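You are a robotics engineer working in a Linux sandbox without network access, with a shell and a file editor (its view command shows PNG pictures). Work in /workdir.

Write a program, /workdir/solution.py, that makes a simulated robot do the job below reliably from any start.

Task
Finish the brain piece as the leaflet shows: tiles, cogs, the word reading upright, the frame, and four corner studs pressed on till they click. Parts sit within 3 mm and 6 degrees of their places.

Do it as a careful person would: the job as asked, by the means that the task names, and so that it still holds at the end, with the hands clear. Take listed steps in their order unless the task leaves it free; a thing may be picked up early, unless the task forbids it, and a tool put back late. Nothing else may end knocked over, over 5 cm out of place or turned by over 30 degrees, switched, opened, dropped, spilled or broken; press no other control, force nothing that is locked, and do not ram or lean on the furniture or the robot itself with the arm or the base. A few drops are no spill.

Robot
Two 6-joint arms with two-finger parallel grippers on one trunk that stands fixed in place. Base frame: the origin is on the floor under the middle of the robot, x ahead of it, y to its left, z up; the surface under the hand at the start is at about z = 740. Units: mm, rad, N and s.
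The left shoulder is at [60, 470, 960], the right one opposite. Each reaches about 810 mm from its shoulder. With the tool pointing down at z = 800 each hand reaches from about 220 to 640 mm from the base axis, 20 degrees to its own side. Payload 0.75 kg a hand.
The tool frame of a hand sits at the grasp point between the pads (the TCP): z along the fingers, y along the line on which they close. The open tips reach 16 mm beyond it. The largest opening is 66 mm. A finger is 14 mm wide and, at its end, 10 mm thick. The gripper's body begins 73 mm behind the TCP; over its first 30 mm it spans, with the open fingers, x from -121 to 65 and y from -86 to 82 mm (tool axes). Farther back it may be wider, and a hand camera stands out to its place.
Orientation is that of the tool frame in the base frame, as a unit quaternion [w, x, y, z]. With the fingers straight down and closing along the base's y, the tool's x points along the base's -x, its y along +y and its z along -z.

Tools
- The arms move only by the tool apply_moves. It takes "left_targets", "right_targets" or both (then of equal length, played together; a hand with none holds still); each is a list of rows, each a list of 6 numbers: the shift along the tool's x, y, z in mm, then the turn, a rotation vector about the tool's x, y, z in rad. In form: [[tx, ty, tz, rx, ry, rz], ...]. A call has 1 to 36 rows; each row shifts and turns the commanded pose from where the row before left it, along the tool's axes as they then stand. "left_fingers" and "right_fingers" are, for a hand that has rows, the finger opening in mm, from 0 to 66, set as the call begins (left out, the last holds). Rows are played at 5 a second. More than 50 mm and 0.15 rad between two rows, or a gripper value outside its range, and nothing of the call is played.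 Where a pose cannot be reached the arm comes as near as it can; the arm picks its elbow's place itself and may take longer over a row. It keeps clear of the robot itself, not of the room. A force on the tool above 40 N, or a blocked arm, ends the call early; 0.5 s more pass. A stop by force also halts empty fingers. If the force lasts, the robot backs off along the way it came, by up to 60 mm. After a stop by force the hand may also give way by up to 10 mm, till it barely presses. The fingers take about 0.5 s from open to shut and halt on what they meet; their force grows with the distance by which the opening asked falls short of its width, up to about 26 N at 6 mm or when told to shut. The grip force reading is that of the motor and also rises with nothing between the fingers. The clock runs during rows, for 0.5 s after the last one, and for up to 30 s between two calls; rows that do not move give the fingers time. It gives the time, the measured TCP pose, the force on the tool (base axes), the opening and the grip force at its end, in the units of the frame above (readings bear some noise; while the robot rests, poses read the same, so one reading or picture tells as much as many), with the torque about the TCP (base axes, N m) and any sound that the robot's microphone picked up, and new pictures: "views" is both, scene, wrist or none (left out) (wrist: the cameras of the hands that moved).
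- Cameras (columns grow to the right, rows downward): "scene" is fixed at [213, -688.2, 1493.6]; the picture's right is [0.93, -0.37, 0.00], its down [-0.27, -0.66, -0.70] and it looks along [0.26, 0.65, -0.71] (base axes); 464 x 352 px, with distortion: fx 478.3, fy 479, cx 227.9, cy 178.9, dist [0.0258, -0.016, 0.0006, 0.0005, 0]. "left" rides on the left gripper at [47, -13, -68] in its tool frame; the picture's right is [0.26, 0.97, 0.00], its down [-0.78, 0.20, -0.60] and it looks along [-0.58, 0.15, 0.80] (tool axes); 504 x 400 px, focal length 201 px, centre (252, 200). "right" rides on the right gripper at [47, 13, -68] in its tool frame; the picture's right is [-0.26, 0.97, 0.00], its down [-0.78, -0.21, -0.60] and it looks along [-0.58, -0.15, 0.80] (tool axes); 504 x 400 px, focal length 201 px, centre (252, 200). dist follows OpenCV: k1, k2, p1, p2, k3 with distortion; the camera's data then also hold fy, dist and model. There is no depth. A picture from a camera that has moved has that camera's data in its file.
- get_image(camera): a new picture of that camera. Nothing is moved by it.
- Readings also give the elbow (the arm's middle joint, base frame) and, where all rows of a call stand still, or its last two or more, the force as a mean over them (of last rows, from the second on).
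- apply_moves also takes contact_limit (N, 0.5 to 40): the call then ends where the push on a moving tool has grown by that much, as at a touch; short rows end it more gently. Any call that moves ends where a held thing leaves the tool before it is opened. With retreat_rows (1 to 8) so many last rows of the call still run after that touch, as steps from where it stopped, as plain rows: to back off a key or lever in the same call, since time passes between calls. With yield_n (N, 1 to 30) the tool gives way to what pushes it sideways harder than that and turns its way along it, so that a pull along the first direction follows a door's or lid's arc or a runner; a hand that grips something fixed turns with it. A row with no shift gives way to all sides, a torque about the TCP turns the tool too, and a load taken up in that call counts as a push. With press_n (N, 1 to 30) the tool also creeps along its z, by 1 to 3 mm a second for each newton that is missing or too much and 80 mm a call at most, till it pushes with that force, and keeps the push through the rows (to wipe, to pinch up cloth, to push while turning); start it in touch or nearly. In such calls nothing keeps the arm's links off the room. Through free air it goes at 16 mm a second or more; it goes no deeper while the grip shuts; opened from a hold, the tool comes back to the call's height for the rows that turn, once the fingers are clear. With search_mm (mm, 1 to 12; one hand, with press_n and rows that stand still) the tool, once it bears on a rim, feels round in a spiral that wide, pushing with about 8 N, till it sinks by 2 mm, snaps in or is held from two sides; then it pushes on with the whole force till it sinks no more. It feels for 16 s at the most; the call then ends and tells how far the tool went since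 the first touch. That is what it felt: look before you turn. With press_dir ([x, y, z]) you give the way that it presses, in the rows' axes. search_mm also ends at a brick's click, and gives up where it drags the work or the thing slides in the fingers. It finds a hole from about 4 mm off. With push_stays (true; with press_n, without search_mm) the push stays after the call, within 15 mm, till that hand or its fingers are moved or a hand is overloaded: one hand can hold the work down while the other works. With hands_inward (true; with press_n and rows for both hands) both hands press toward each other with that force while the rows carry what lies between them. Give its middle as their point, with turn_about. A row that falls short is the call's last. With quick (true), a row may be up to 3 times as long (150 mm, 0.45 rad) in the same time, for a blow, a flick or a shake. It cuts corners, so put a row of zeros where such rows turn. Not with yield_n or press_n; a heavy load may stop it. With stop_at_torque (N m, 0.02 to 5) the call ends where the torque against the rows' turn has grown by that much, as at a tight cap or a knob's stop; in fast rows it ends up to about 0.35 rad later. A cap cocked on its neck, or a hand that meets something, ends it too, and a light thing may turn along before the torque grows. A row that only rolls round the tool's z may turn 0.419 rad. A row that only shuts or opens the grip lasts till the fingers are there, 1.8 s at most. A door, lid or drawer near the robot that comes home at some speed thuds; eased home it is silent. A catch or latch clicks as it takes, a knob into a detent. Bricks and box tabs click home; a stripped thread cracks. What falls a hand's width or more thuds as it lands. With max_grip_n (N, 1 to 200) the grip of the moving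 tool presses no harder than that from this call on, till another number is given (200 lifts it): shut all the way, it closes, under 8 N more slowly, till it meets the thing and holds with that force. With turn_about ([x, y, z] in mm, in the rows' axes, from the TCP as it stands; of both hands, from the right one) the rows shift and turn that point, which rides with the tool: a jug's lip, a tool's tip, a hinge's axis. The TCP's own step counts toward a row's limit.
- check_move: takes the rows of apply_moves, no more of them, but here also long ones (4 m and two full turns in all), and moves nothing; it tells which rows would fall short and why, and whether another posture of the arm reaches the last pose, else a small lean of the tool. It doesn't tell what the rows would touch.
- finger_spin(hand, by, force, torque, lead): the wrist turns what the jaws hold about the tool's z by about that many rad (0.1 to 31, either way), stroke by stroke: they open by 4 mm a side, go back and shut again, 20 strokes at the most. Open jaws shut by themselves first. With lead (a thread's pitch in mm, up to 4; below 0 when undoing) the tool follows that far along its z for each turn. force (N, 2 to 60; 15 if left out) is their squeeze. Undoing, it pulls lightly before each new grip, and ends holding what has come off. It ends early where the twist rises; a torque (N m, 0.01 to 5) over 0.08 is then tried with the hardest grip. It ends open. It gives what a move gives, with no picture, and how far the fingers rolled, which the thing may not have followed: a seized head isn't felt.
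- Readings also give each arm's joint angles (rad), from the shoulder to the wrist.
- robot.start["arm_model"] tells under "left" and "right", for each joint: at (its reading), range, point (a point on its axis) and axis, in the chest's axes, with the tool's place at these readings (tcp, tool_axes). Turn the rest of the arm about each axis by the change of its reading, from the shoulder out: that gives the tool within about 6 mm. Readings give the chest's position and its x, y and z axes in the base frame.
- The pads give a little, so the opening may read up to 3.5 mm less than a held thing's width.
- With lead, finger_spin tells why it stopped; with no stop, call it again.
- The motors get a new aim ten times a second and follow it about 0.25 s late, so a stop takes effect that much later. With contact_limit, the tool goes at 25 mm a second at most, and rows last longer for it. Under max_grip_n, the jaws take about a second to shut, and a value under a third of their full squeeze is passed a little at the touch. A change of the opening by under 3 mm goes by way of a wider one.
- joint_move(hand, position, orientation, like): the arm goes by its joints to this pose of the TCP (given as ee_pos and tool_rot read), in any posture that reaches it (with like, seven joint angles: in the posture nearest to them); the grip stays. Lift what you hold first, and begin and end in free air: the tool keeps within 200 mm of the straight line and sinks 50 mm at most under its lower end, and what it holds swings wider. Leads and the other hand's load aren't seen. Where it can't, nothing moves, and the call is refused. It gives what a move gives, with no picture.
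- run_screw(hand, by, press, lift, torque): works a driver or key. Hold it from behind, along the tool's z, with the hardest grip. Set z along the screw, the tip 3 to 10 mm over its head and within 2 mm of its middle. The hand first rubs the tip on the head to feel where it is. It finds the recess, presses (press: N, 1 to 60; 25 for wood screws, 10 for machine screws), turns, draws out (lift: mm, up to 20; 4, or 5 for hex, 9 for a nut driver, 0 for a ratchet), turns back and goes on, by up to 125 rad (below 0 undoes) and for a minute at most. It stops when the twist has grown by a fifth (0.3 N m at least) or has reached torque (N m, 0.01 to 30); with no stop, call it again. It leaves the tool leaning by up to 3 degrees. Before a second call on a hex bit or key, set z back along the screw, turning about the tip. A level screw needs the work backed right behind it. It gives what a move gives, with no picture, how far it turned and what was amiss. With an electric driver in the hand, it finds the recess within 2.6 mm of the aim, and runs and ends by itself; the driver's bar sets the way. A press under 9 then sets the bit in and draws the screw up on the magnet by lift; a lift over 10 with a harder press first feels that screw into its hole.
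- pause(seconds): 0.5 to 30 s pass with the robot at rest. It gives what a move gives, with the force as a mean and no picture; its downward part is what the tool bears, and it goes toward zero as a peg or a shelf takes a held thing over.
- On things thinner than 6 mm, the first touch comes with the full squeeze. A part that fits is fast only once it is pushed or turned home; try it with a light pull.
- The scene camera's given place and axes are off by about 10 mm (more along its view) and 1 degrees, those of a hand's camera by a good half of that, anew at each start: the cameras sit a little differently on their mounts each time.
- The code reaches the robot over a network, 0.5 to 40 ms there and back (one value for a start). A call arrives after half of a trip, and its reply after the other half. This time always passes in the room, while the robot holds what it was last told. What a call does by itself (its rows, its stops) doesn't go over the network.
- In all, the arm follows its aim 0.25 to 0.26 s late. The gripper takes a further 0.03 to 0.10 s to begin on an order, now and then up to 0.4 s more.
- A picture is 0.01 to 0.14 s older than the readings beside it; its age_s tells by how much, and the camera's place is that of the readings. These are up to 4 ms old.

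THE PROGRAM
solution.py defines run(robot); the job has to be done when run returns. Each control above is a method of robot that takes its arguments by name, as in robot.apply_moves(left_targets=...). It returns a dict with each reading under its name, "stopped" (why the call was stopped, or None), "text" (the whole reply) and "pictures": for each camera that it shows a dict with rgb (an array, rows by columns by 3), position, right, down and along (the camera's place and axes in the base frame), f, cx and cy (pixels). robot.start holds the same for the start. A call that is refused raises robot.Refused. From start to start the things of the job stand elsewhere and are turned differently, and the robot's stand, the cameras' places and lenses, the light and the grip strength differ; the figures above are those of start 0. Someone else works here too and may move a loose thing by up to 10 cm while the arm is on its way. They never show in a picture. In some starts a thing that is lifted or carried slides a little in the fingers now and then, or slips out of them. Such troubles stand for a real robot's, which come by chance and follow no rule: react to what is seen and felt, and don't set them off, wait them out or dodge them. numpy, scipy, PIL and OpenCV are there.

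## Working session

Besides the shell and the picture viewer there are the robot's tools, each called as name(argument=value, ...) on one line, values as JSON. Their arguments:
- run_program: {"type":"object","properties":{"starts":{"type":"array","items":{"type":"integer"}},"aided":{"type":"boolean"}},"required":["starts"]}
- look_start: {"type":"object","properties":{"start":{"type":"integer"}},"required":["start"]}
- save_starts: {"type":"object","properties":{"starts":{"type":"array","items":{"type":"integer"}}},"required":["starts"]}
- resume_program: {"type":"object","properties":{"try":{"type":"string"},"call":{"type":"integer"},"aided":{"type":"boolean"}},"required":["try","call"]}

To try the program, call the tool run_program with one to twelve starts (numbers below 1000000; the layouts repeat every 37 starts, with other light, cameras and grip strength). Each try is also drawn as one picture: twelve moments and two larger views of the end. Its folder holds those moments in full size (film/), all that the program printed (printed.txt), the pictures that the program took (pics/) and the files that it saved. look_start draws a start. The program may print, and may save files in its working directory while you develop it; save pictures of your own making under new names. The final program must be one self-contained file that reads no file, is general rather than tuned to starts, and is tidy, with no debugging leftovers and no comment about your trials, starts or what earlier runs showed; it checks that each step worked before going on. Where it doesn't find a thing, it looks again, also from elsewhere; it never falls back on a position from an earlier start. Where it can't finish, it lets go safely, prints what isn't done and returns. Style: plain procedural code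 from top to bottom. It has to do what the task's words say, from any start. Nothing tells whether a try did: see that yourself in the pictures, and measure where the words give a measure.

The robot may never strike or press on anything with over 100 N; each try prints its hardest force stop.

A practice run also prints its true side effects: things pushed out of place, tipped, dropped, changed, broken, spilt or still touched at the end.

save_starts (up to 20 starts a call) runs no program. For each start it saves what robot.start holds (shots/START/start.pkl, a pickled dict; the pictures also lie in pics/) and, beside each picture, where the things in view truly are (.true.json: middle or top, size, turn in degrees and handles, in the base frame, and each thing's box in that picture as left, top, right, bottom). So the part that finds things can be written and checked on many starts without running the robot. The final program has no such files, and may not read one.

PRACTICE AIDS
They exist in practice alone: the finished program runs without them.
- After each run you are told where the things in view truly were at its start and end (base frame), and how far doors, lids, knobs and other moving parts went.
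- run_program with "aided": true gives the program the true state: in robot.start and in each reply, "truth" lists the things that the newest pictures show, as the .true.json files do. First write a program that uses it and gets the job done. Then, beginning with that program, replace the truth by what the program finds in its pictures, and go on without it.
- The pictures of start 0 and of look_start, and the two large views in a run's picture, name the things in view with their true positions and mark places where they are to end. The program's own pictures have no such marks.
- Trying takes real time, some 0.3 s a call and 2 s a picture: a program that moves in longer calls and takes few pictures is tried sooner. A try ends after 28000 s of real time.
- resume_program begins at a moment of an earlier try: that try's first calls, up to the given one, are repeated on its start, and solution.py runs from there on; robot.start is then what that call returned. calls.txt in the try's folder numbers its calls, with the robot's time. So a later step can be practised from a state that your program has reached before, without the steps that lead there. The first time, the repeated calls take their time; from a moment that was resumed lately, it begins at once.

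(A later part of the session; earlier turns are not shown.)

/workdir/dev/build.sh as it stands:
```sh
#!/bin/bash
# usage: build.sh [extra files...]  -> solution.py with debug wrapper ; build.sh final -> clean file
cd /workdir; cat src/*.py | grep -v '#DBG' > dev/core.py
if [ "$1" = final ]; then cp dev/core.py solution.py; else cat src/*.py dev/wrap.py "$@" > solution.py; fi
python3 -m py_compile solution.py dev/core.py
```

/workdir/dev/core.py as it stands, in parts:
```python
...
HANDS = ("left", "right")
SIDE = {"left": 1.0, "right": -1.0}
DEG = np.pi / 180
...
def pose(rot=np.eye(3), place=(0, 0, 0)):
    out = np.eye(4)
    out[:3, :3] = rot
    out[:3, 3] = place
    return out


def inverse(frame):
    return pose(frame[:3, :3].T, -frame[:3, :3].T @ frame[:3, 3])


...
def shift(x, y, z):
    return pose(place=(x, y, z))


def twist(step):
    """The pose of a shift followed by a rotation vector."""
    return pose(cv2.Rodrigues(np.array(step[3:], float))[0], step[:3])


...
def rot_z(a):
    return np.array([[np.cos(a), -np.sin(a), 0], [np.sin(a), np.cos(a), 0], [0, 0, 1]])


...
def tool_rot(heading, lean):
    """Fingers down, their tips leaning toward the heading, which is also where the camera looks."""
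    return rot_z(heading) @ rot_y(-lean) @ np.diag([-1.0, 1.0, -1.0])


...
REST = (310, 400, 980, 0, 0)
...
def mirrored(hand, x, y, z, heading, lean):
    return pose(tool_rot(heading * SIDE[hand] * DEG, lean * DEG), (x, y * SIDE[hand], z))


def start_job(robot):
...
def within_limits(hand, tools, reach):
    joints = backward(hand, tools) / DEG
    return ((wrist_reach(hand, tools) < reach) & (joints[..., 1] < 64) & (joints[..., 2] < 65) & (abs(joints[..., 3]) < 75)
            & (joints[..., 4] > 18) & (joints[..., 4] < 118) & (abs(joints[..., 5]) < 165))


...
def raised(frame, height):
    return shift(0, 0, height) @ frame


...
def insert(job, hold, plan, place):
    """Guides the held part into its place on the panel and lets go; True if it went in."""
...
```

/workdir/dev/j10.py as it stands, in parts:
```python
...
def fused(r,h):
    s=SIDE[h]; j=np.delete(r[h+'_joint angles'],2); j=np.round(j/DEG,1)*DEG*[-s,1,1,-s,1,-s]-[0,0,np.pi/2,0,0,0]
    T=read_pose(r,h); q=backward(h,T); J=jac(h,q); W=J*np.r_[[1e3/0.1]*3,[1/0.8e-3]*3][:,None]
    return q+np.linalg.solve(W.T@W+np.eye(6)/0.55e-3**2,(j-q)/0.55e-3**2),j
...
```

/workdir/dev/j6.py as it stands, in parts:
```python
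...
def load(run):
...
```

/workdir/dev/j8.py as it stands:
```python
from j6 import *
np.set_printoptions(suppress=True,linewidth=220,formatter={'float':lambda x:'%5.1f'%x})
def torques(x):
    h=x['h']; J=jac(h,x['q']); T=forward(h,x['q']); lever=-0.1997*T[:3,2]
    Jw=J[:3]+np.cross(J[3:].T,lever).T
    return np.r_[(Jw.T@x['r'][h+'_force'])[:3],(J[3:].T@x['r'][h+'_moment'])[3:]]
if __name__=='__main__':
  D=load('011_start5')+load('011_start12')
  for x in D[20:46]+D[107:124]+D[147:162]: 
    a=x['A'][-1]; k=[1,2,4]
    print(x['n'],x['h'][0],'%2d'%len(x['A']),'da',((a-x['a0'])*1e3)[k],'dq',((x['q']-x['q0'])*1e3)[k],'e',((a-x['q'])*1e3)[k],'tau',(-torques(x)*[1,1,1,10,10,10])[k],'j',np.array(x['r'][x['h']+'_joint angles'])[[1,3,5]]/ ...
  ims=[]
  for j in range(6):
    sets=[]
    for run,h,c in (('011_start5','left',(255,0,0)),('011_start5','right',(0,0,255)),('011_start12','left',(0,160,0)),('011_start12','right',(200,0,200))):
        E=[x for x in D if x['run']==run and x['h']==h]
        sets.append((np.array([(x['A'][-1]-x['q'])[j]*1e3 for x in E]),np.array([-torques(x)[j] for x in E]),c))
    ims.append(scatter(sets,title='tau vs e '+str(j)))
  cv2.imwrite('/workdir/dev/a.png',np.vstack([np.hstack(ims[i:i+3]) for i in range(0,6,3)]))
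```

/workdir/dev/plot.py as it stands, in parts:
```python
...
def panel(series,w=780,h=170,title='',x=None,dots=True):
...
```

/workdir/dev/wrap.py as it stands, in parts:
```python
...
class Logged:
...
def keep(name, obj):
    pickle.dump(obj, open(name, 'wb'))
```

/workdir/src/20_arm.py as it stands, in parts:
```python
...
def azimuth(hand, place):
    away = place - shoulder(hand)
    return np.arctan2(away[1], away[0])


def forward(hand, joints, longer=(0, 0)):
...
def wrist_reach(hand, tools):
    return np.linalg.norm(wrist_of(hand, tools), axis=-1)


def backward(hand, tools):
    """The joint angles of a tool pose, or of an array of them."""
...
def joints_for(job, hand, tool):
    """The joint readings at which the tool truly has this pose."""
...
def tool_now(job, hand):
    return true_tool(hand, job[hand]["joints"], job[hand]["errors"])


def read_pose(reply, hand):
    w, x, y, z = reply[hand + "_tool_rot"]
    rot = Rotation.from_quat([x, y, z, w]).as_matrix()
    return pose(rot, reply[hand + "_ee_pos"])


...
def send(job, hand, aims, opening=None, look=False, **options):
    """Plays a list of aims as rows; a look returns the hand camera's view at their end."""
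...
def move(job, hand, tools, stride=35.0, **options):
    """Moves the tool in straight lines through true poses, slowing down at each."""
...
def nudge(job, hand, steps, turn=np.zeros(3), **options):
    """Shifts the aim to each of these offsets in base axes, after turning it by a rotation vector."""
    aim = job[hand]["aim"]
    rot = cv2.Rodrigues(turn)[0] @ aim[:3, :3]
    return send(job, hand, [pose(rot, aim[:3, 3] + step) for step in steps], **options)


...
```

View /workdir/dev/a.png

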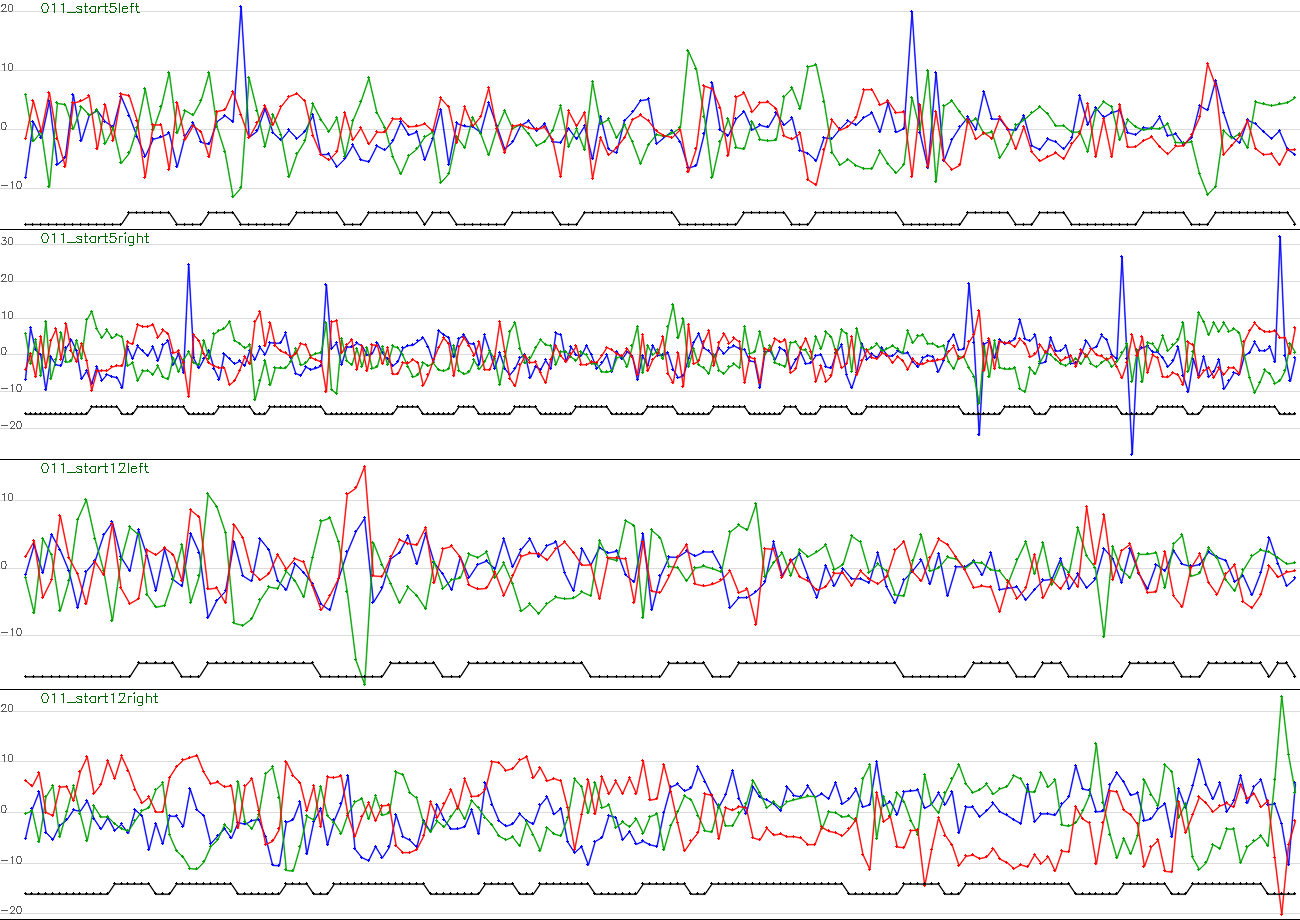

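```bash
cd /workdir; sed -n 30,36p runs/011_start5/calls.txt | cut -c1-300; cat > dev/j12.py <<'E'
from j10 import *
def accumulate(run,D,step):
    st=pickle.load(open(f"/workdir/shots/{run.split('start')[1]}/start.pkl",'rb')); aim={h:read_pose(st,h) for h in HANDS}
    for x in D:
        h=x['h']
        for row in x['a'][h+'_targets']: aim[h]=step(aim[h],np.array(row))
        x['aim']=backward(h,aim[h])
def fit(E):
    rows=np.vstack([x['rows'] for x in E]); y=np.concatenate([(x['aim']-x['f'])*1e3 for x in E])
    c=np.linalg.lstsq(np.vstack([rows,0.05*np.eye(23)]),np.r_[y,np.zeros(23)],rcond=None)[0]; return (y-rows@c).reshape(-1,6),c
DD={run:load(run) for run in ('011_start5','011_start12')}
for D in DD.values():
  for x in D:
    h=x['h']; q=x['f']=fused(x['r'],h)[0]; t=x['t']=-torques(x); Ji=np.linalg.inv(jac(h,q)); p=forward(h,q)[:3,3]/1e3-[0.4,0,0.8]
    B=Ji@np.block([[np.eye(3),np.cross(np.eye(3),p).T],[np.zeros((3,3)),np.eye(3)]]); pitch=q[1]+q[2]; hl=np.cos(pitch+q[4])
    a=np.zeros((6,23)); a[:,:6]=B; a[:,6:12]=np.eye(6); a[:,12:18]=np.diag(t); a[1,18:20]=np.sin(q[1]+0.2),np.cos(pitch); a[2,20:22]=np.cos(pitch),hl; a[4,22]=hl; x['rows']=a
if __name__=='__main__':
  for name,step in (('plain',lambda A,r:A@twist(r)),('r3',lambda A,r:A@twist(np.r_[r[:3],r[3:].round(3)])),('r4',lambda A,r:A@twist(np.r_[r[:3],r[3:].round(4)])),('p1',lambda A,r:A@twist(np.r_[r[:3].round(1),r[3:]])),('p1r3',lambda A,r:A@twist(np.r_[r[:3].round(1),r[3:].round(3)]))):
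    for run,D in DD.items():
        accumulate(run,D,step)
        for h in HANDS: print(name,run,h,fit([x for x in D if x['h']==h and x['t'][1]<3.6])[0].std(0))
E
cd dev; python3 j12.py
```

```text
30 86.6 s apply_moves
31 90.7 s apply_moves
32 91.5 s apply_moves
33 92.2 s apply_moves
34 92.9 s apply_moves
35 93.6 s apply_moves
36 94.3 s apply_moves
plain 011_start5 left [  2.34   3.87   4.66   2.54   3.99   3.72]
plain 011_start5 right [  1.95   5.41   4.68   3.19   4.37   4.34]
plain 011_start12 left [  1.88   2.97   4.40   2.54   3.78   3.53]
plain 011_start12 right [  2.15   4.38   5.23   3.17   6.38   3.95]
r3 011_start5 left [  2.96   4.66   5.29   4.51   5.04   4.50]
r3 011_start5 right [  2.81   7.05  10.07   3.56   6.67  10.83]
r3 011_start12 left [  1.73   3.10   4.74   3.21   4.35   3.77]
r3 011_start12 right [  2.55   4.25   6.14   4.72   6.79   5.92]
r4 011_start5 left [  2.34   3.87   4.67   2.58   3.99   3.74]
r4 011_start5 right [  1.95   5.42   4.69   3.35   4.42   4.32]
r4 011_start12 left [  1.88   3.01   4.50   2.54   3.80   3.56]
r4 011_start12 right [  2.23   4.41   5.14   3.11   6.18   3.91]
p1 011_start5 left [  2.41   3.90   4.74   2.53   4.15   3.74]
p1 011_start5 right [  1.95   5.32   4.87   3.19   4.51   4.32]
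p1 011_start12 left [  1.78   2.98   4.12   2.59   3.54   3.42]
p1 011_start12 right [  1.88   4.22   6.18   3.15   7.25   4.03]
p1r3 011_start5 left [  3.13   4.99   5.70   4.50   5.35   4.69]
p1r3 011_start5 right [  2.94   6.78   8.71   3.60   5.90  10.37]
p1r3 011_start12 left [  1.75   3.19   4.58   3.17   4.49   3.79]
p1r3 011_start12 right [  2.29   4.07   7.07   4.61   7.60   5.43]
```

```bash
cd /workdir; cat > dev/j13.py <<'E'
from j12 import *
np.set_printoptions(suppress=True,linewidth=220,formatter={'float':lambda x:'%5.1f'%x})
run='011_start5'; D=DD[run]; accumulate(run,D,lambda A,r:A@twist(r))
for h in HANDS:
    res,c=fit([x for x in D if x['h']==h and x['t'][1]<3.6])
    prev=None
    for x in [x for x in D if x['h']==h]:
        r=(x['aim']-x['f'])*1e3-x['rows']@c; J=jac(h,x['f']); w=J@r; R=rot_z(-x['f'][0])
        if prev is not None and (320<x['n']<346 or 356<x['n']<378 or 29<x['n']<44):
            d=J@(x['aim']-prev['aim'])*1e3; m=J@(x['f']-prev['f'])*1e3
            print(x['n'],'%2d'%len(x['A']),'daim',R@d[:3],R@d[3:],'moved',R@m[:3],R@m[3:],'res',R@w[:3],R@w[3:])
        prev=x
E
cd dev; python3 j13.py
```

```text
30  6 daim [  5.0   2.6  48.4] [  2.4 -25.0  14.9] moved [ -2.0  -0.0  33.4] [ -1.3   1.8  10.4] res [ -0.0   1.1  -0.3] [  2.2   3.0  -1.0]
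31 16 daim [ 25.9 184.8 -26.5] [  0.9  73.4 669.1] moved [ 35.5 183.4  -0.3] [ -1.2  25.3 663.0] res [  0.2  -0.3   1.1] [ -3.3   0.0   1.1]
32  1 daim [ -0.2   0.6  -2.3] [  3.2   3.2   0.0] moved [ -0.1   0.4  -1.8] [  0.2  -0.8   0.3] res [  0.1   0.0   0.6] [ -0.8   3.9   2.6]
33  1 daim [ -0.2   0.3  -2.3] [ -0.0   0.0  -0.0] moved [  0.2   0.4  -2.5] [ -0.5  -0.3   1.6] res [ -0.3  -0.5   0.6] [ -0.2   4.5  -0.4]
34  1 daim [ -0.4   0.1  -2.3] [ -0.0   0.0  -0.0] moved [ -0.3   0.3  -2.5] [  0.1  -0.2   0.2] res [ -0.2   0.1   1.2] [ -0.7   3.5   1.4]
35  1 daim [ -0.1  -0.2  -2.3] [ -0.0  -0.0  -0.0] moved [ -0.4  -0.2  -2.2] [ -0.2   0.3  -0.2] res [ -0.4   0.1   0.2] [ -0.4   5.4   1.1]
36  1 daim [  0.1  -0.0  -2.3] [ -0.0  -0.0  -0.0] moved [ -0.6   0.1  -2.6] [ -0.4   3.9   0.4] res [  0.2  -0.0   1.6] [ -0.2   0.3   1.1]
37  1 daim [  0.6  -0.1  -2.3] [ -0.0  -0.0  -0.0] moved [ -0.2   0.1  -2.9] [  0.5   1.4  -0.2] res [  0.1  -0.6   0.2] [ -0.1   3.6  -0.1]
38  1 daim [  0.9  -0.2  -2.3] [ -0.0  -0.0  -0.0] moved [ -1.0  -0.1  -3.7] [ -0.6   6.1   0.2] res [  0.3  -0.2  -0.3] [  0.2   3.2   1.0]
39  1 daim [  1.5  -0.2  -2.3] [  4.4  -4.5  -0.0] moved [  0.3   0.1  -1.4] [  2.4   0.1  -0.5] res [  2.7  -1.2   2.8] [  0.2  -9.1   3.4]
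40  1 daim [  0.0  -0.0  -2.3] [ -0.0   0.0  -0.0] moved [  1.7  -0.7  -2.5] [  0.0  -3.4  -1.5] res [  0.5   0.5   1.5] [  0.8  -2.7   5.3]
41  1 daim [  0.0  -0.0  -2.3] [ -0.0   0.0  -0.0] moved [  0.5   0.0  -1.4] [  0.9  -2.2  -0.6] res [  1.2   0.6   0.9] [ -0.3  -3.1   7.2]
42  1 daim [  0.0  -0.0  -2.3] [ -0.0   0.0  -0.0] moved [ -0.4   0.0  -2.7] [ -0.0   3.2  -0.0] res [  1.7   0.3   2.9] [ -0.1  -8.3   5.6]
43  1 daim [  0.0  -0.0  -1.5] [ -0.0   0.0  -0.0] moved [  0.5  -0.0  -0.1] [ -0.0  -2.6  -0.1] res [  2.8   0.3   4.7] [ -0.1 -12.8   6.3]
321  6 daim [  3.9   0.3  48.8] [ -5.6 -25.0   2.5] moved [ -2.3  -0.0  35.2] [  0.8   7.2   1.8] res [ -0.7   0.8   0.5] [ -2.3  -2.7  -1.1]
322 23 daim [-13.1 -147.1   1.3] [-33.7  91.8 -1564.2] moved [ -4.8 -144.4  25.6] [-31.5  41.1 -1559.3] res [ -0.8  -0.4  -2.1] [  1.3   3.7  -4.2]
323  1 daim [  0.0  -1.5  -2.3] [ -0.0   0.0  -3.6] moved [  0.2  -0.5  -3.6] [ -0.2  -0.2  -1.5] res [ -0.6  -1.1   0.2] [  2.5   1.7  -7.5]
324  1 daim [ -0.1  -1.1  -2.3] [ -0.0  -0.0  -2.3] moved [ -0.1  -1.0  -1.6] [ -0.1   0.4  -2.0] res [ -0.6  -1.0  -0.6] [  2.8   1.7  -8.1]
325  1 daim [ -0.1  -0.4  -2.3] [ -0.0  -0.0  -0.0] moved [  0.2  -1.0  -2.4] [  0.1   0.0  -2.9] res [ -0.8  -0.4  -0.5] [  2.5   1.5  -5.3]
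326  1 daim [ -0.1   0.4  -2.3] [  0.0   0.0  -0.0] moved [ -0.5   0.0  -2.2] [ -0.1  -0.7  -0.1] res [ -0.8  -0.1  -1.2] [  2.3   3.6  -4.5]
327  1 daim [  0.2   0.4  -2.3] [  0.0   0.0  -0.0] moved [ -0.0  -0.2  -3.0] [ -0.2   1.7  -0.2] res [ -0.6  -0.1  -0.4] [  2.6   1.8  -5.7]
328  1 daim [  0.3   0.6  -2.3] [  0.0   0.0  -0.0] moved [ -0.0   0.2  -1.8] [  0.1   1.2   0.2] res [ -0.4  -0.5  -0.5] [  2.0   0.3  -6.1]
329  1 daim [  0.3   0.3  -2.3] [  0.0   0.0  -0.0] moved [  0.3  -0.1  -2.6] [ -0.2  -0.6  -0.2] res [ -0.7   0.3  -1.0] [  2.2   2.5  -5.1]
330  1 daim [  0.1   0.4  -2.3] [  0.0   0.0  -0.0] moved [ -0.0   0.1  -1.6] [ -0.0  -0.1  -0.0] res [  0.0   1.1  -0.4] [  2.2  -0.2  -4.1]
331  1 daim [  0.0  -0.0  -2.3] [ -0.0  -0.0  -0.0] moved [ -0.4   0.5  -3.4] [ -0.1   3.5  -0.6] res [ -1.7  -0.3  -1.9] [  2.3   3.4  -5.1]
332  1 daim [  0.0  -0.0  -2.3] [ -0.0   0.0  -0.0] moved [  0.5   0.0  -2.4] [ -0.1  -2.0  -0.1] res [ -0.7   0.1   0.0] [  2.6   0.6  -5.2]
333  1 daim [  0.0  -0.0  -2.3] [ -0.0  -0.0  -0.0] moved [ -0.1  -0.0  -2.6] [ -0.1   1.7  -0.0] res [ -0.9  -0.1   0.3] [  2.3  -0.3  -4.9]
334  1 daim [  0.0  -0.0  -2.3] [ -0.0  -0.0  -0.0] moved [  0.3   0.2  -2.0] [ -0.2  -1.0   0.3] res [ -1.3  -0.0  -1.0] [  2.6   2.4  -4.5]
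335  1 daim [  0.0  -0.0  -2.3] [ -0.0  -0.0  -0.0] moved [  0.5  -0.1  -1.5] [ -0.4  -2.2  -0.0] res [ -0.8  -0.1  -0.7] [  2.9   1.5  -4.9]
336  1 daim [  0.0  -0.0  -2.3] [ -0.0  -0.0  -0.0] moved [ -0.2  -0.0  -2.5] [ -0.1   0.4  -0.1] res [ -0.7   0.1  -0.5] [  3.2   1.1  -4.7]
337  1 daim [  0.0  -0.0  -2.3] [ -0.0  -0.0  -0.0] moved [  0.1   0.0  -2.4] [ -0.1  -0.1  -0.1] res [  0.3  -0.1   1.7] [  3.0  -3.6  -4.2]
338  1 daim [  0.0  -0.0  -2.3] [ -0.0  -0.0  -0.0] moved [  0.1  -0.1  -2.1] [ -0.1  -0.4  -0.1] res [ -0.5   0.2   0.1] [  3.0   0.3  -3.3]
339  1 daim [  0.0  -0.0  -2.3] [ -0.0  -0.0  -0.0] moved [ -0.4  -0.0  -1.9] [ -0.4  -1.6   0.0] res [ -0.2  -0.2  -1.4] [  3.2   3.0  -4.1]
340  1 daim [  0.0  -0.0  -2.3] [ -0.0  -0.0  -0.0] moved [ -0.3   0.1  -2.3] [ -0.1  -0.2  -0.0] res [ -0.1  -0.0  -1.8] [  3.2   4.3  -3.8]
341  1 daim [  0.0  -0.0  -2.3] [ -0.0  -0.0  -0.0] moved [ -0.2  -0.1  -2.4] [ -0.1   2.1  -0.1] res [  0.1   0.1  -0.6] [  2.8   0.0  -3.3]
342  2 daim [  0.0   0.0   0.0] [  0.0   0.0   0.0] moved [  0.1   0.0  -0.1] [ -0.0  -0.9  -0.0] res [ -0.0  -0.5  -0.7] [  2.5   0.8  -4.5]
343  2 daim [  0.0   0.0   0.0] [  0.0   0.0   0.0] moved [  0.1   0.3  -0.2] [  1.8  -1.3  -1.6] res [ -3.0   0.4  -8.5] [  1.2  19.4  -0.6]
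344  7 daim [  6.2   1.8  56.5] [  3.1 -45.2   5.8] moved [ -2.6   0.4  33.7] [  5.2  -0.5   0.9] res [  0.4   1.2  -0.1] [ -1.5   3.1   4.1]
345  2 daim [  0.0   0.0   0.0] [  0.0   0.0   0.0] moved [  0.3   0.9   0.1] [  4.0  -0.9  -2.3] res [  5.4   0.5  13.8] [ -5.7 -22.7   6.9]
357  6 daim [  3.6   3.8  50.1] [  0.9 -24.0   4.1] moved [ -1.4   1.1  31.7] [  4.6   5.6   1.4] res [  0.3   2.2   1.6] [ -4.0  -1.0   3.9]
358 19 daim [-43.6 303.0 -10.4] [-11.8  45.5   6.7] moved [-33.5 300.8  16.8] [-27.3  -8.8  12.5] res [ -0.2   0.5   0.7] [  0.1  -0.3  -0.8]
359  1 daim [ -0.0   1.1  -2.3] [  7.2   0.3  -2.2] moved [  0.4   0.7  -1.5] [  2.7  -2.8  -1.4] res [ -1.2   0.8  -2.3] [  2.8   7.4   0.0]
360  1 daim [ -0.2   0.5  -2.3] [  4.1   3.4   0.1] moved [ -0.7   1.2  -2.6] [  5.8   5.1  -2.7] res [  0.2   1.0  -0.2] [  1.1  -0.0   4.6]
361  1 daim [  0.3  -0.3  -2.3] [ -0.0   0.0   0.0] moved [ -0.2   0.1  -1.2] [ -0.4   1.3   0.3] res [  0.9  -0.3  -0.0] [  1.4  -2.7   2.3]
362  1 daim [  0.5  -0.4  -2.3] [ -0.0   0.0   0.0] moved [ -0.2   0.0  -3.3] [  0.2   2.2   0.9] res [  0.8   0.2  -0.5] [  0.8  -1.1   3.3]
363  1 daim [  0.7  -0.4  -2.3] [ -0.0  -0.0  -0.0] moved [ -0.7   0.1  -4.8] [  0.4   6.0   1.0] res [  1.0   0.1   1.5] [  1.1  -4.3   2.8]
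364  1 daim [  1.2  -0.6  -2.3] [  4.2  -5.0  -0.0] moved [  0.7  -0.3  -2.6] [  7.4  -2.1   0.6] res [  1.3  -0.3   1.3] [ -2.1  -6.2   1.8]
365  1 daim [  0.7  -0.2  -2.3] [ -5.0  -4.3  -1.4] moved [  2.5  -1.6  -0.3] [ -7.5 -13.1   0.6] res [  0.5  -0.1   0.4] [  1.7  -0.3  -4.0]
366  1 daim [ -1.3   0.9  -2.3] [  0.0   0.0  -2.4] moved [ -0.1   0.3  -1.5] [ -0.2  -1.9   0.4] res [ -0.6   1.2  -2.0] [  1.9   3.9  -4.8]
367  1 daim [ -1.3   0.6  -2.3] [  0.1   0.0  -2.5] moved [ -1.2   0.4  -2.3] [ -0.5  -1.9  -0.5] res [  0.2   1.3  -0.2] [  2.8   1.5  -8.0]
368  1 daim [ -0.4   0.3  -2.3] [  0.1  -0.0  -2.7] moved [ -0.5   1.0  -1.3] [ -1.3  -0.2  -7.7] res [  0.8   0.2  -0.3] [  4.2  -0.9  -3.7]
369  1 daim [  0.0   0.0  -2.3] [  0.0  -0.0   0.0] moved [  0.0  -0.2  -2.4] [ -0.2   0.3  -0.2] res [ -0.1   1.2  -2.1] [  4.2   3.2  -1.8]
370  1 daim [  0.0   0.0  -2.3] [  0.0  -0.0   0.0] moved [ -0.2   0.3  -2.4] [ -0.1   1.4  -0.8] res [ -0.1   0.6  -1.7] [  4.3   1.9  -1.6]
371  1 daim [  0.0   0.0  -2.3] [  0.0  -0.0   0.0] moved [ -0.1  -0.0  -2.5] [  1.3   0.0   1.3] res [  1.2   0.7   0.7] [  0.9  -3.5   0.2]
372  1 daim [  0.0  -0.0  -2.3] [ -0.0  -0.0  -0.0] moved [  0.3   0.0  -1.6] [  1.0  -0.8   1.3] res [  1.5   0.7   0.9] [  1.9  -5.9  -3.4]
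373  1 daim [  0.0  -0.0  -2.3] [ -0.0  -0.0  -0.0] moved [  0.2  -0.3  -1.9] [  0.0  -0.8  -0.6] res [  1.3   0.1   1.2] [  1.9  -6.0  -4.2]
374  1 daim [  0.0  -0.0  -2.3] [ -0.0  -0.0  -0.0] moved [  0.2  -0.2  -2.1] [  0.2  -0.4  -1.4] res [  1.0   1.7   1.0] [  2.1  -5.5  -0.8]
375  1 daim [  0.0  -0.0  -2.3] [ -0.0  -0.0  -0.0] moved [  0.0  -0.2  -1.4] [  0.1  -0.5  -0.5] res [  2.2   1.1   3.2] [  1.5 -10.8  -1.1]
376  1 daim [  0.1   0.0  -2.3] [  0.0  -0.0  -0.0] moved [  0.1  -0.0  -0.1] [ -0.4  -0.2   0.2] res [  4.3   1.5   6.3] [  0.8 -20.7   0.5]
377  2 daim [  0.0   0.0   0.0] [  0.0   0.0   0.0] moved [  0.1   0.0  -0.1] [  1.0  -0.2  -1.2] res [  4.4   1.3   6.6] [ -0.9 -21.2   1.9]
```

```bash
cd /workdir; cat > dev/x5.py <<'E'


TAKE_UP = np.array([4.0, 0, 9, 7, 0, 7]) * 1e-3
SLACK = np.array([0.5, 0, 5, 5, 0, 2]) * 1e-3
def lower2(job, hand, carried, goal, stride, free=0.0, slant=np.zeros(2), back=0, gain=0.7, wrist=0.7):
    arm = job[hand]; way = arm["way"]; out = []
    for _ in range(30):
        now = tool_now(job, hand) @ carried
        height = now[2, 3] - goal[2, 3]
        miss = goal[:2, 3] + slant * height - now[:2, 3]
        turn = Rotation.from_matrix(goal[:3, :3] @ now[:3, :3].T).as_rotvec()
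        R = rot_z(-arm["joints"][0])
        out.append(np.r_[height, R[:2, :2] @ miss, R @ turn / DEG])
        if height < 0.7: break
        down = min(stride, height + 0.3)
        onward = joints_for(job, hand, shift(*-slant * down, -down) @ now @ inverse(carried)) - arm["joints"]
        error = joints_for(job, hand, shift(*slant * height, height) @ goal @ inverse(carried)) - arm["joints"]
        step = onward.copy()
        if height > free + 0.3:
            moving = (abs(error) > SLACK) & (TAKE_UP > 0)
            fix = gain * error * moving
            flips = moving & (np.sign(error) != way)
            way[flips] *= -1
            slopes = np.array([(forward(hand, arm["joints"] + 1e-4 * axis) @ carried - forward(hand, arm["joints"]) @ carried)[:3, 3] / 1e-4 for axis in np.eye(6)]).T
            fix[2] *= 1 - flips[2]*0
            want = slopes @ (wrist * error - fix)
            fix[[1, 4]] = np.linalg.lstsq(slopes[:, [1, 4]], want, rcond=None)[0]
            step += fix + flips * way * TAKE_UP
        aim = forward(hand, backward(hand, arm["aim"]) + step)
        send(job, hand, [raised(aim, 2.3 * k) for k in range(back, -1, -1)])
    return np.array(out)

def lower1(job, hand, carried, goal, stride, free=0.0):
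    out = []
    for _ in range(30):
        now = tool_now(job, hand) @ carried
        height = now[2, 3] - goal[2, 3]
        miss = goal[:2, 3] - now[:2, 3]
        turn = Rotation.from_matrix(goal[:3, :3] @ now[:3, :3].T).as_rotvec()
        R = rot_z(-job[hand]["joints"][0])
        out.append(np.r_[height, R[:2, :2] @ miss, R @ turn / DEG])
        if height < 0.7: break
        down, steering = min(stride, height + 0.3), height > free + 0.3
        turn = 0.6 * turn * (abs(turn) > [0.007, 0.007, 0.002]) * steering
        aside = 0.75 * miss * steering - np.cross(turn, now[:3, 3] - tool_now(job, hand)[:3, 3])[:2]
        nudge(job, hand, [np.r_[aside, -down]], turn)
    return np.array(out)

def run(robot):
    robot = Logged(robot); job = start_job(robot)
    for hand in HANDS: move(job, hand, [mirrored(hand, *REST)])
    rng = np.random.default_rng(int(abs(robot.start["left_ee_pos"][0]) * 10)); res = []
    for hand in HANDS:
        for trial in range(6):
            while True:
                place = np.array([rng.uniform(340, 500), rng.uniform(-60, 200) * SIDE[hand], 825])
                tool = pose(tool_rot(azimuth(hand, place) + rng.uniform(-1, 1), rng.choice([0, 0, 10, 25]) * DEG), place)
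                if within_limits(hand, tool, 596) and wrist_reach(hand, tool) > 480: break
            for method in range(4):
                away = rng.uniform(-40, 40, 2); away[0] = -abs(away[0]) - 20
                before = raised(tool, 38)
                move(job, hand, [shift(*away, 10) @ before, before, raised(tool, 18)])
                job[hand]["way"] = np.where(backward(hand, job[hand]["aim"]) - job[hand]["joints"] > job[hand]["band"].mean(0), 1.0, -1.0)
                carried = shift(0, 0, 15); goal = shift(*rng.normal(0, 0.8, 2), -5) @ tool @ twist([0, 0, 0, *rng.normal(0, 0.006, 3)]) @ carried
                if method == 0: out = lower1(job, hand, carried, goal, 2.3, 5)
                if method == 1: out = lower2(job, hand, carried, goal, 2.3, 5)
                if method == 2: out = lower2(job, hand, carried, goal, 2.3, 5, back=2)
                if method == 3: out = lower2(job, hand, carried, goal, 2.3, 5, gain=0.5, wrist=0.5)
                res.append((hand, method, wrist_reach(hand, tool), out)); keep("res.pkl", res)
        move(job, hand, [raised(tool, 60), mirrored(hand, *REST)])
E
dev/build.sh dev/x5.py
```

```text
(no output)
```

run_program(starts=[5,12], aided=true)

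```text
start 5: the program ran to its end; ended at 583 s after 525 calls; force stops 0; side effects: none; picture: runs/012_start5/film.png
truly, at the start (base frame, mm): mounted brain panel middle [452.0, -50.0, 764.0], turned -90.0 degrees; teal flower tile middle [575.0, 71.0, 754.0], turned -78.0 degrees; red flower tile middle [497.0, -258.0, 754.0], turned 142.0 degrees; large cog middle [343.0, 279.0, 750.0], turned -143.0 degrees; small cog middle [299.0, -51.0, 744.0], turned 1.0 degrees; word block middle [516.0, 123.0, 753.0], turned -7.0 degrees; teal frame bar middle [506.0, 245.0, 755.0], turned -4.0 degrees; red frame bar middle [557.0, -295.0, 755.0], turned -90.0 degrees; teal frame bar middle [540.0, 322.0, 755.0], turned -177.0 degrees; red frame bar middle [615.0, -295.0, 755.0], turned -90.0 degrees; corner stud middle [431.0, -183.0, 754.0], turned -61.0 degrees; corner stud middle [435.0, 156.0, 754.0], turned -46.0 degrees; corner stud middle [325.0, -260.0, 751.0], turned 60.0 degrees; corner stud middle [456.0, -250.0, 754.0], turned 84.0 degrees; gray project board middle [492.0, -50.0, 743.0], turned -90.0 degrees
truly, at the end (base frame, mm): mounted brain panel middle [452.0, -50.0, 764.0], turned -90.0 degrees; teal flower tile middle [575.0, 71.0, 754.0], turned -78.0 degrees; red flower tile middle [497.0, -258.0, 754.0], turned 142.0 degrees; large cog middle [343.0, 279.0, 750.0], turned -143.0 degrees; small cog middle [299.0, -51.0, 744.0], turned 1.0 degrees; word block middle [516.0, 123.0, 753.0], turned -7.0 degrees; teal frame bar middle [506.0, 245.0, 755.0], turned -4.0 degrees; red frame bar middle [557.0, -295.0, 755.0], turned -90.0 degrees; teal frame bar middle [540.0, 322.0, 755.0], turned -177.0 degrees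; red frame bar middle [615.0, -295.0, 755.0], turned -90.0 degrees; corner stud middle [431.0, -183.0, 754.0], turned -61.0 degrees; corner stud middle [435.0, 156.0, 754.0], turned -46.0 degrees; corner stud middle [325.0, -260.0, 751.0], turned 60.0 degrees; corner stud middle [456.0, -250.0, 754.0], turned 84.0 degrees

start 12: the program ran to its end; ended at 587 s after 516 calls; force stops 0; side effects: none; picture: runs/012_start12/film.png
truly, at the start (base frame, mm): mounted brain panel middle [402.0, 0.0, 764.0], turned -90.0 degrees; teal flower tile middle [590.0, 106.0, 754.0], turned 122.0 degrees; red flower tile middle [363.0, -177.0, 754.0], turned 168.0 degrees; large cog middle [444.0, 164.0, 750.0], turned -163.0 degrees; small cog middle [583.0, -43.0, 750.0], turned 103.0 degrees; word block middle [382.0, -241.0, 753.0], turned -78.0 degrees; teal frame bar middle [474.0, 409.0, 752.0], turned 6.0 degrees; red frame bar middle [507.0, -245.0, 755.0], turned -90.0 degrees; teal frame bar middle [505.0, 287.0, 755.0], turned -23.0 degrees; red frame bar middle [565.0, -245.0, 755.0], turned -90.0 degrees; corner stud middle [357.0, 135.0, 754.0], turned -146.0 degrees; corner stud middle [259.0, 3.0, 748.0], turned -88.0 degrees; corner stud middle [306.0, -152.0, 754.0], turned -71.0 degrees; corner stud middle [297.0, -220.0, 754.0], turned -145.0 degrees; gray project board middle [442.0, 0.0, 743.0], turned -90.0 degrees
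truly, at the end (base frame, mm): mounted brain panel middle [402.0, 0.0, 764.0], turned -90.0 degrees; teal flower tile middle [590.0, 106.0, 754.0], turned 122.0 degrees; red flower tile middle [363.0, -177.0, 754.0], turned 168.0 degrees; large cog middle [444.0, 164.0, 750.0], turned -163.0 degrees; small cog middle [583.0, -43.0, 750.0], turned 103.0 degrees; word block middle [382.0, -241.0, 753.0], turned -78.0 degrees; teal frame bar middle [474.0, 409.0, 752.0], turned 6.0 degrees; red frame bar middle [507.0, -245.0, 755.0], turned -90.0 degrees; teal frame bar middle [505.0, 287.0, 755.0], turned -23.0 degrees; red frame bar middle [565.0, -245.0, 755.0], turned -90.0 degrees; corner stud middle [357.0, 135.0, 754.0], turned -146.0 degrees; corner stud middle [259.0, 3.0, 748.0], turned -88.0 degrees; corner stud middle [306.0, -152.0, 754.0], turned -71.0 degrees; corner stud middle [297.0, -220.0, 754.0], turned -145.0 degrees; red t-shirt middle [412.0, -750.0, 742.0]
```

```bash
cd /workdir; cat > dev/e1.py <<'E'
import sys,pickle; sys.path.insert(0,'/workdir/dev'); from plot import *
np.set_printoptions(suppress=True,linewidth=220,precision=2)
R=sum([pickle.load(open(f'/workdir/runs/{r}/res.pkl','rb')) for r in sys.argv[1:]],[])
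M=sorted({r[1] for r in R}); ims=[]
for m in M:
    E=[r[3] for r in R if r[1]==m]
    at=np.array([o[np.argmax(o[:,0]<5.3)] for o in E]); end=np.array([o[-1] for o in E])
    print(m,len(E),'calls %.1f'%np.mean([len(o) for o in E]),'start',np.sqrt(np.mean([o[0,1:]**2 for o in E],0)),'entry rms',np.sqrt((at[:,1:]**2).mean(0)),'max',abs(at[:,1:]).max(0),'end',np.sqrt((end**2).mean(0)))
    ims.append(np.hstack([panel([(np.r_[o[:,k],np.full(20,o[-1,k])][:14],tuple(int(v) for v in np.random.randint(0,200,3))) for o in E],430,210,f'{m} {k}',dots=False) for k in (1,2,5)]))
cv2.imwrite('/workdir/dev/a.png',np.vstack(ims))
E
python3 dev/e1.py 012_start5 012_start12
```

```text
0 24 calls 10.9 start [1.1  1.36 0.42 0.42 0.33] entry rms [1.1  0.72 0.15 0.34 0.19] max [2.73 1.61 0.37 0.72 0.45] end [0.75 1.18 0.69 0.16 0.28 0.17]
1 24 calls 11.2 start [1.22 1.23 0.42 0.25 0.5 ] entry rms [1.05 0.71 0.16 0.26 0.23] max [2.81 1.92 0.39 0.66 0.55] end [0.86 1.28 0.78 0.18 0.33 0.26]
2 24 calls 10.9 start [1.07 1.19 0.42 0.43 0.37] entry rms [1.19 0.59 0.17 0.33 0.2 ] max [3.78 1.21 0.45 1.08 0.43] end [0.69 1.34 0.72 0.16 0.28 0.22]
3 24 calls 10.1 start [1.15 1.07 0.4  0.42 0.48] entry rms [1.53 0.59 0.17 0.4  0.18] max [4.41 1.25 0.49 1.33 0.38] end [0.56 1.7  0.57 0.18 0.47 0.17]
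```

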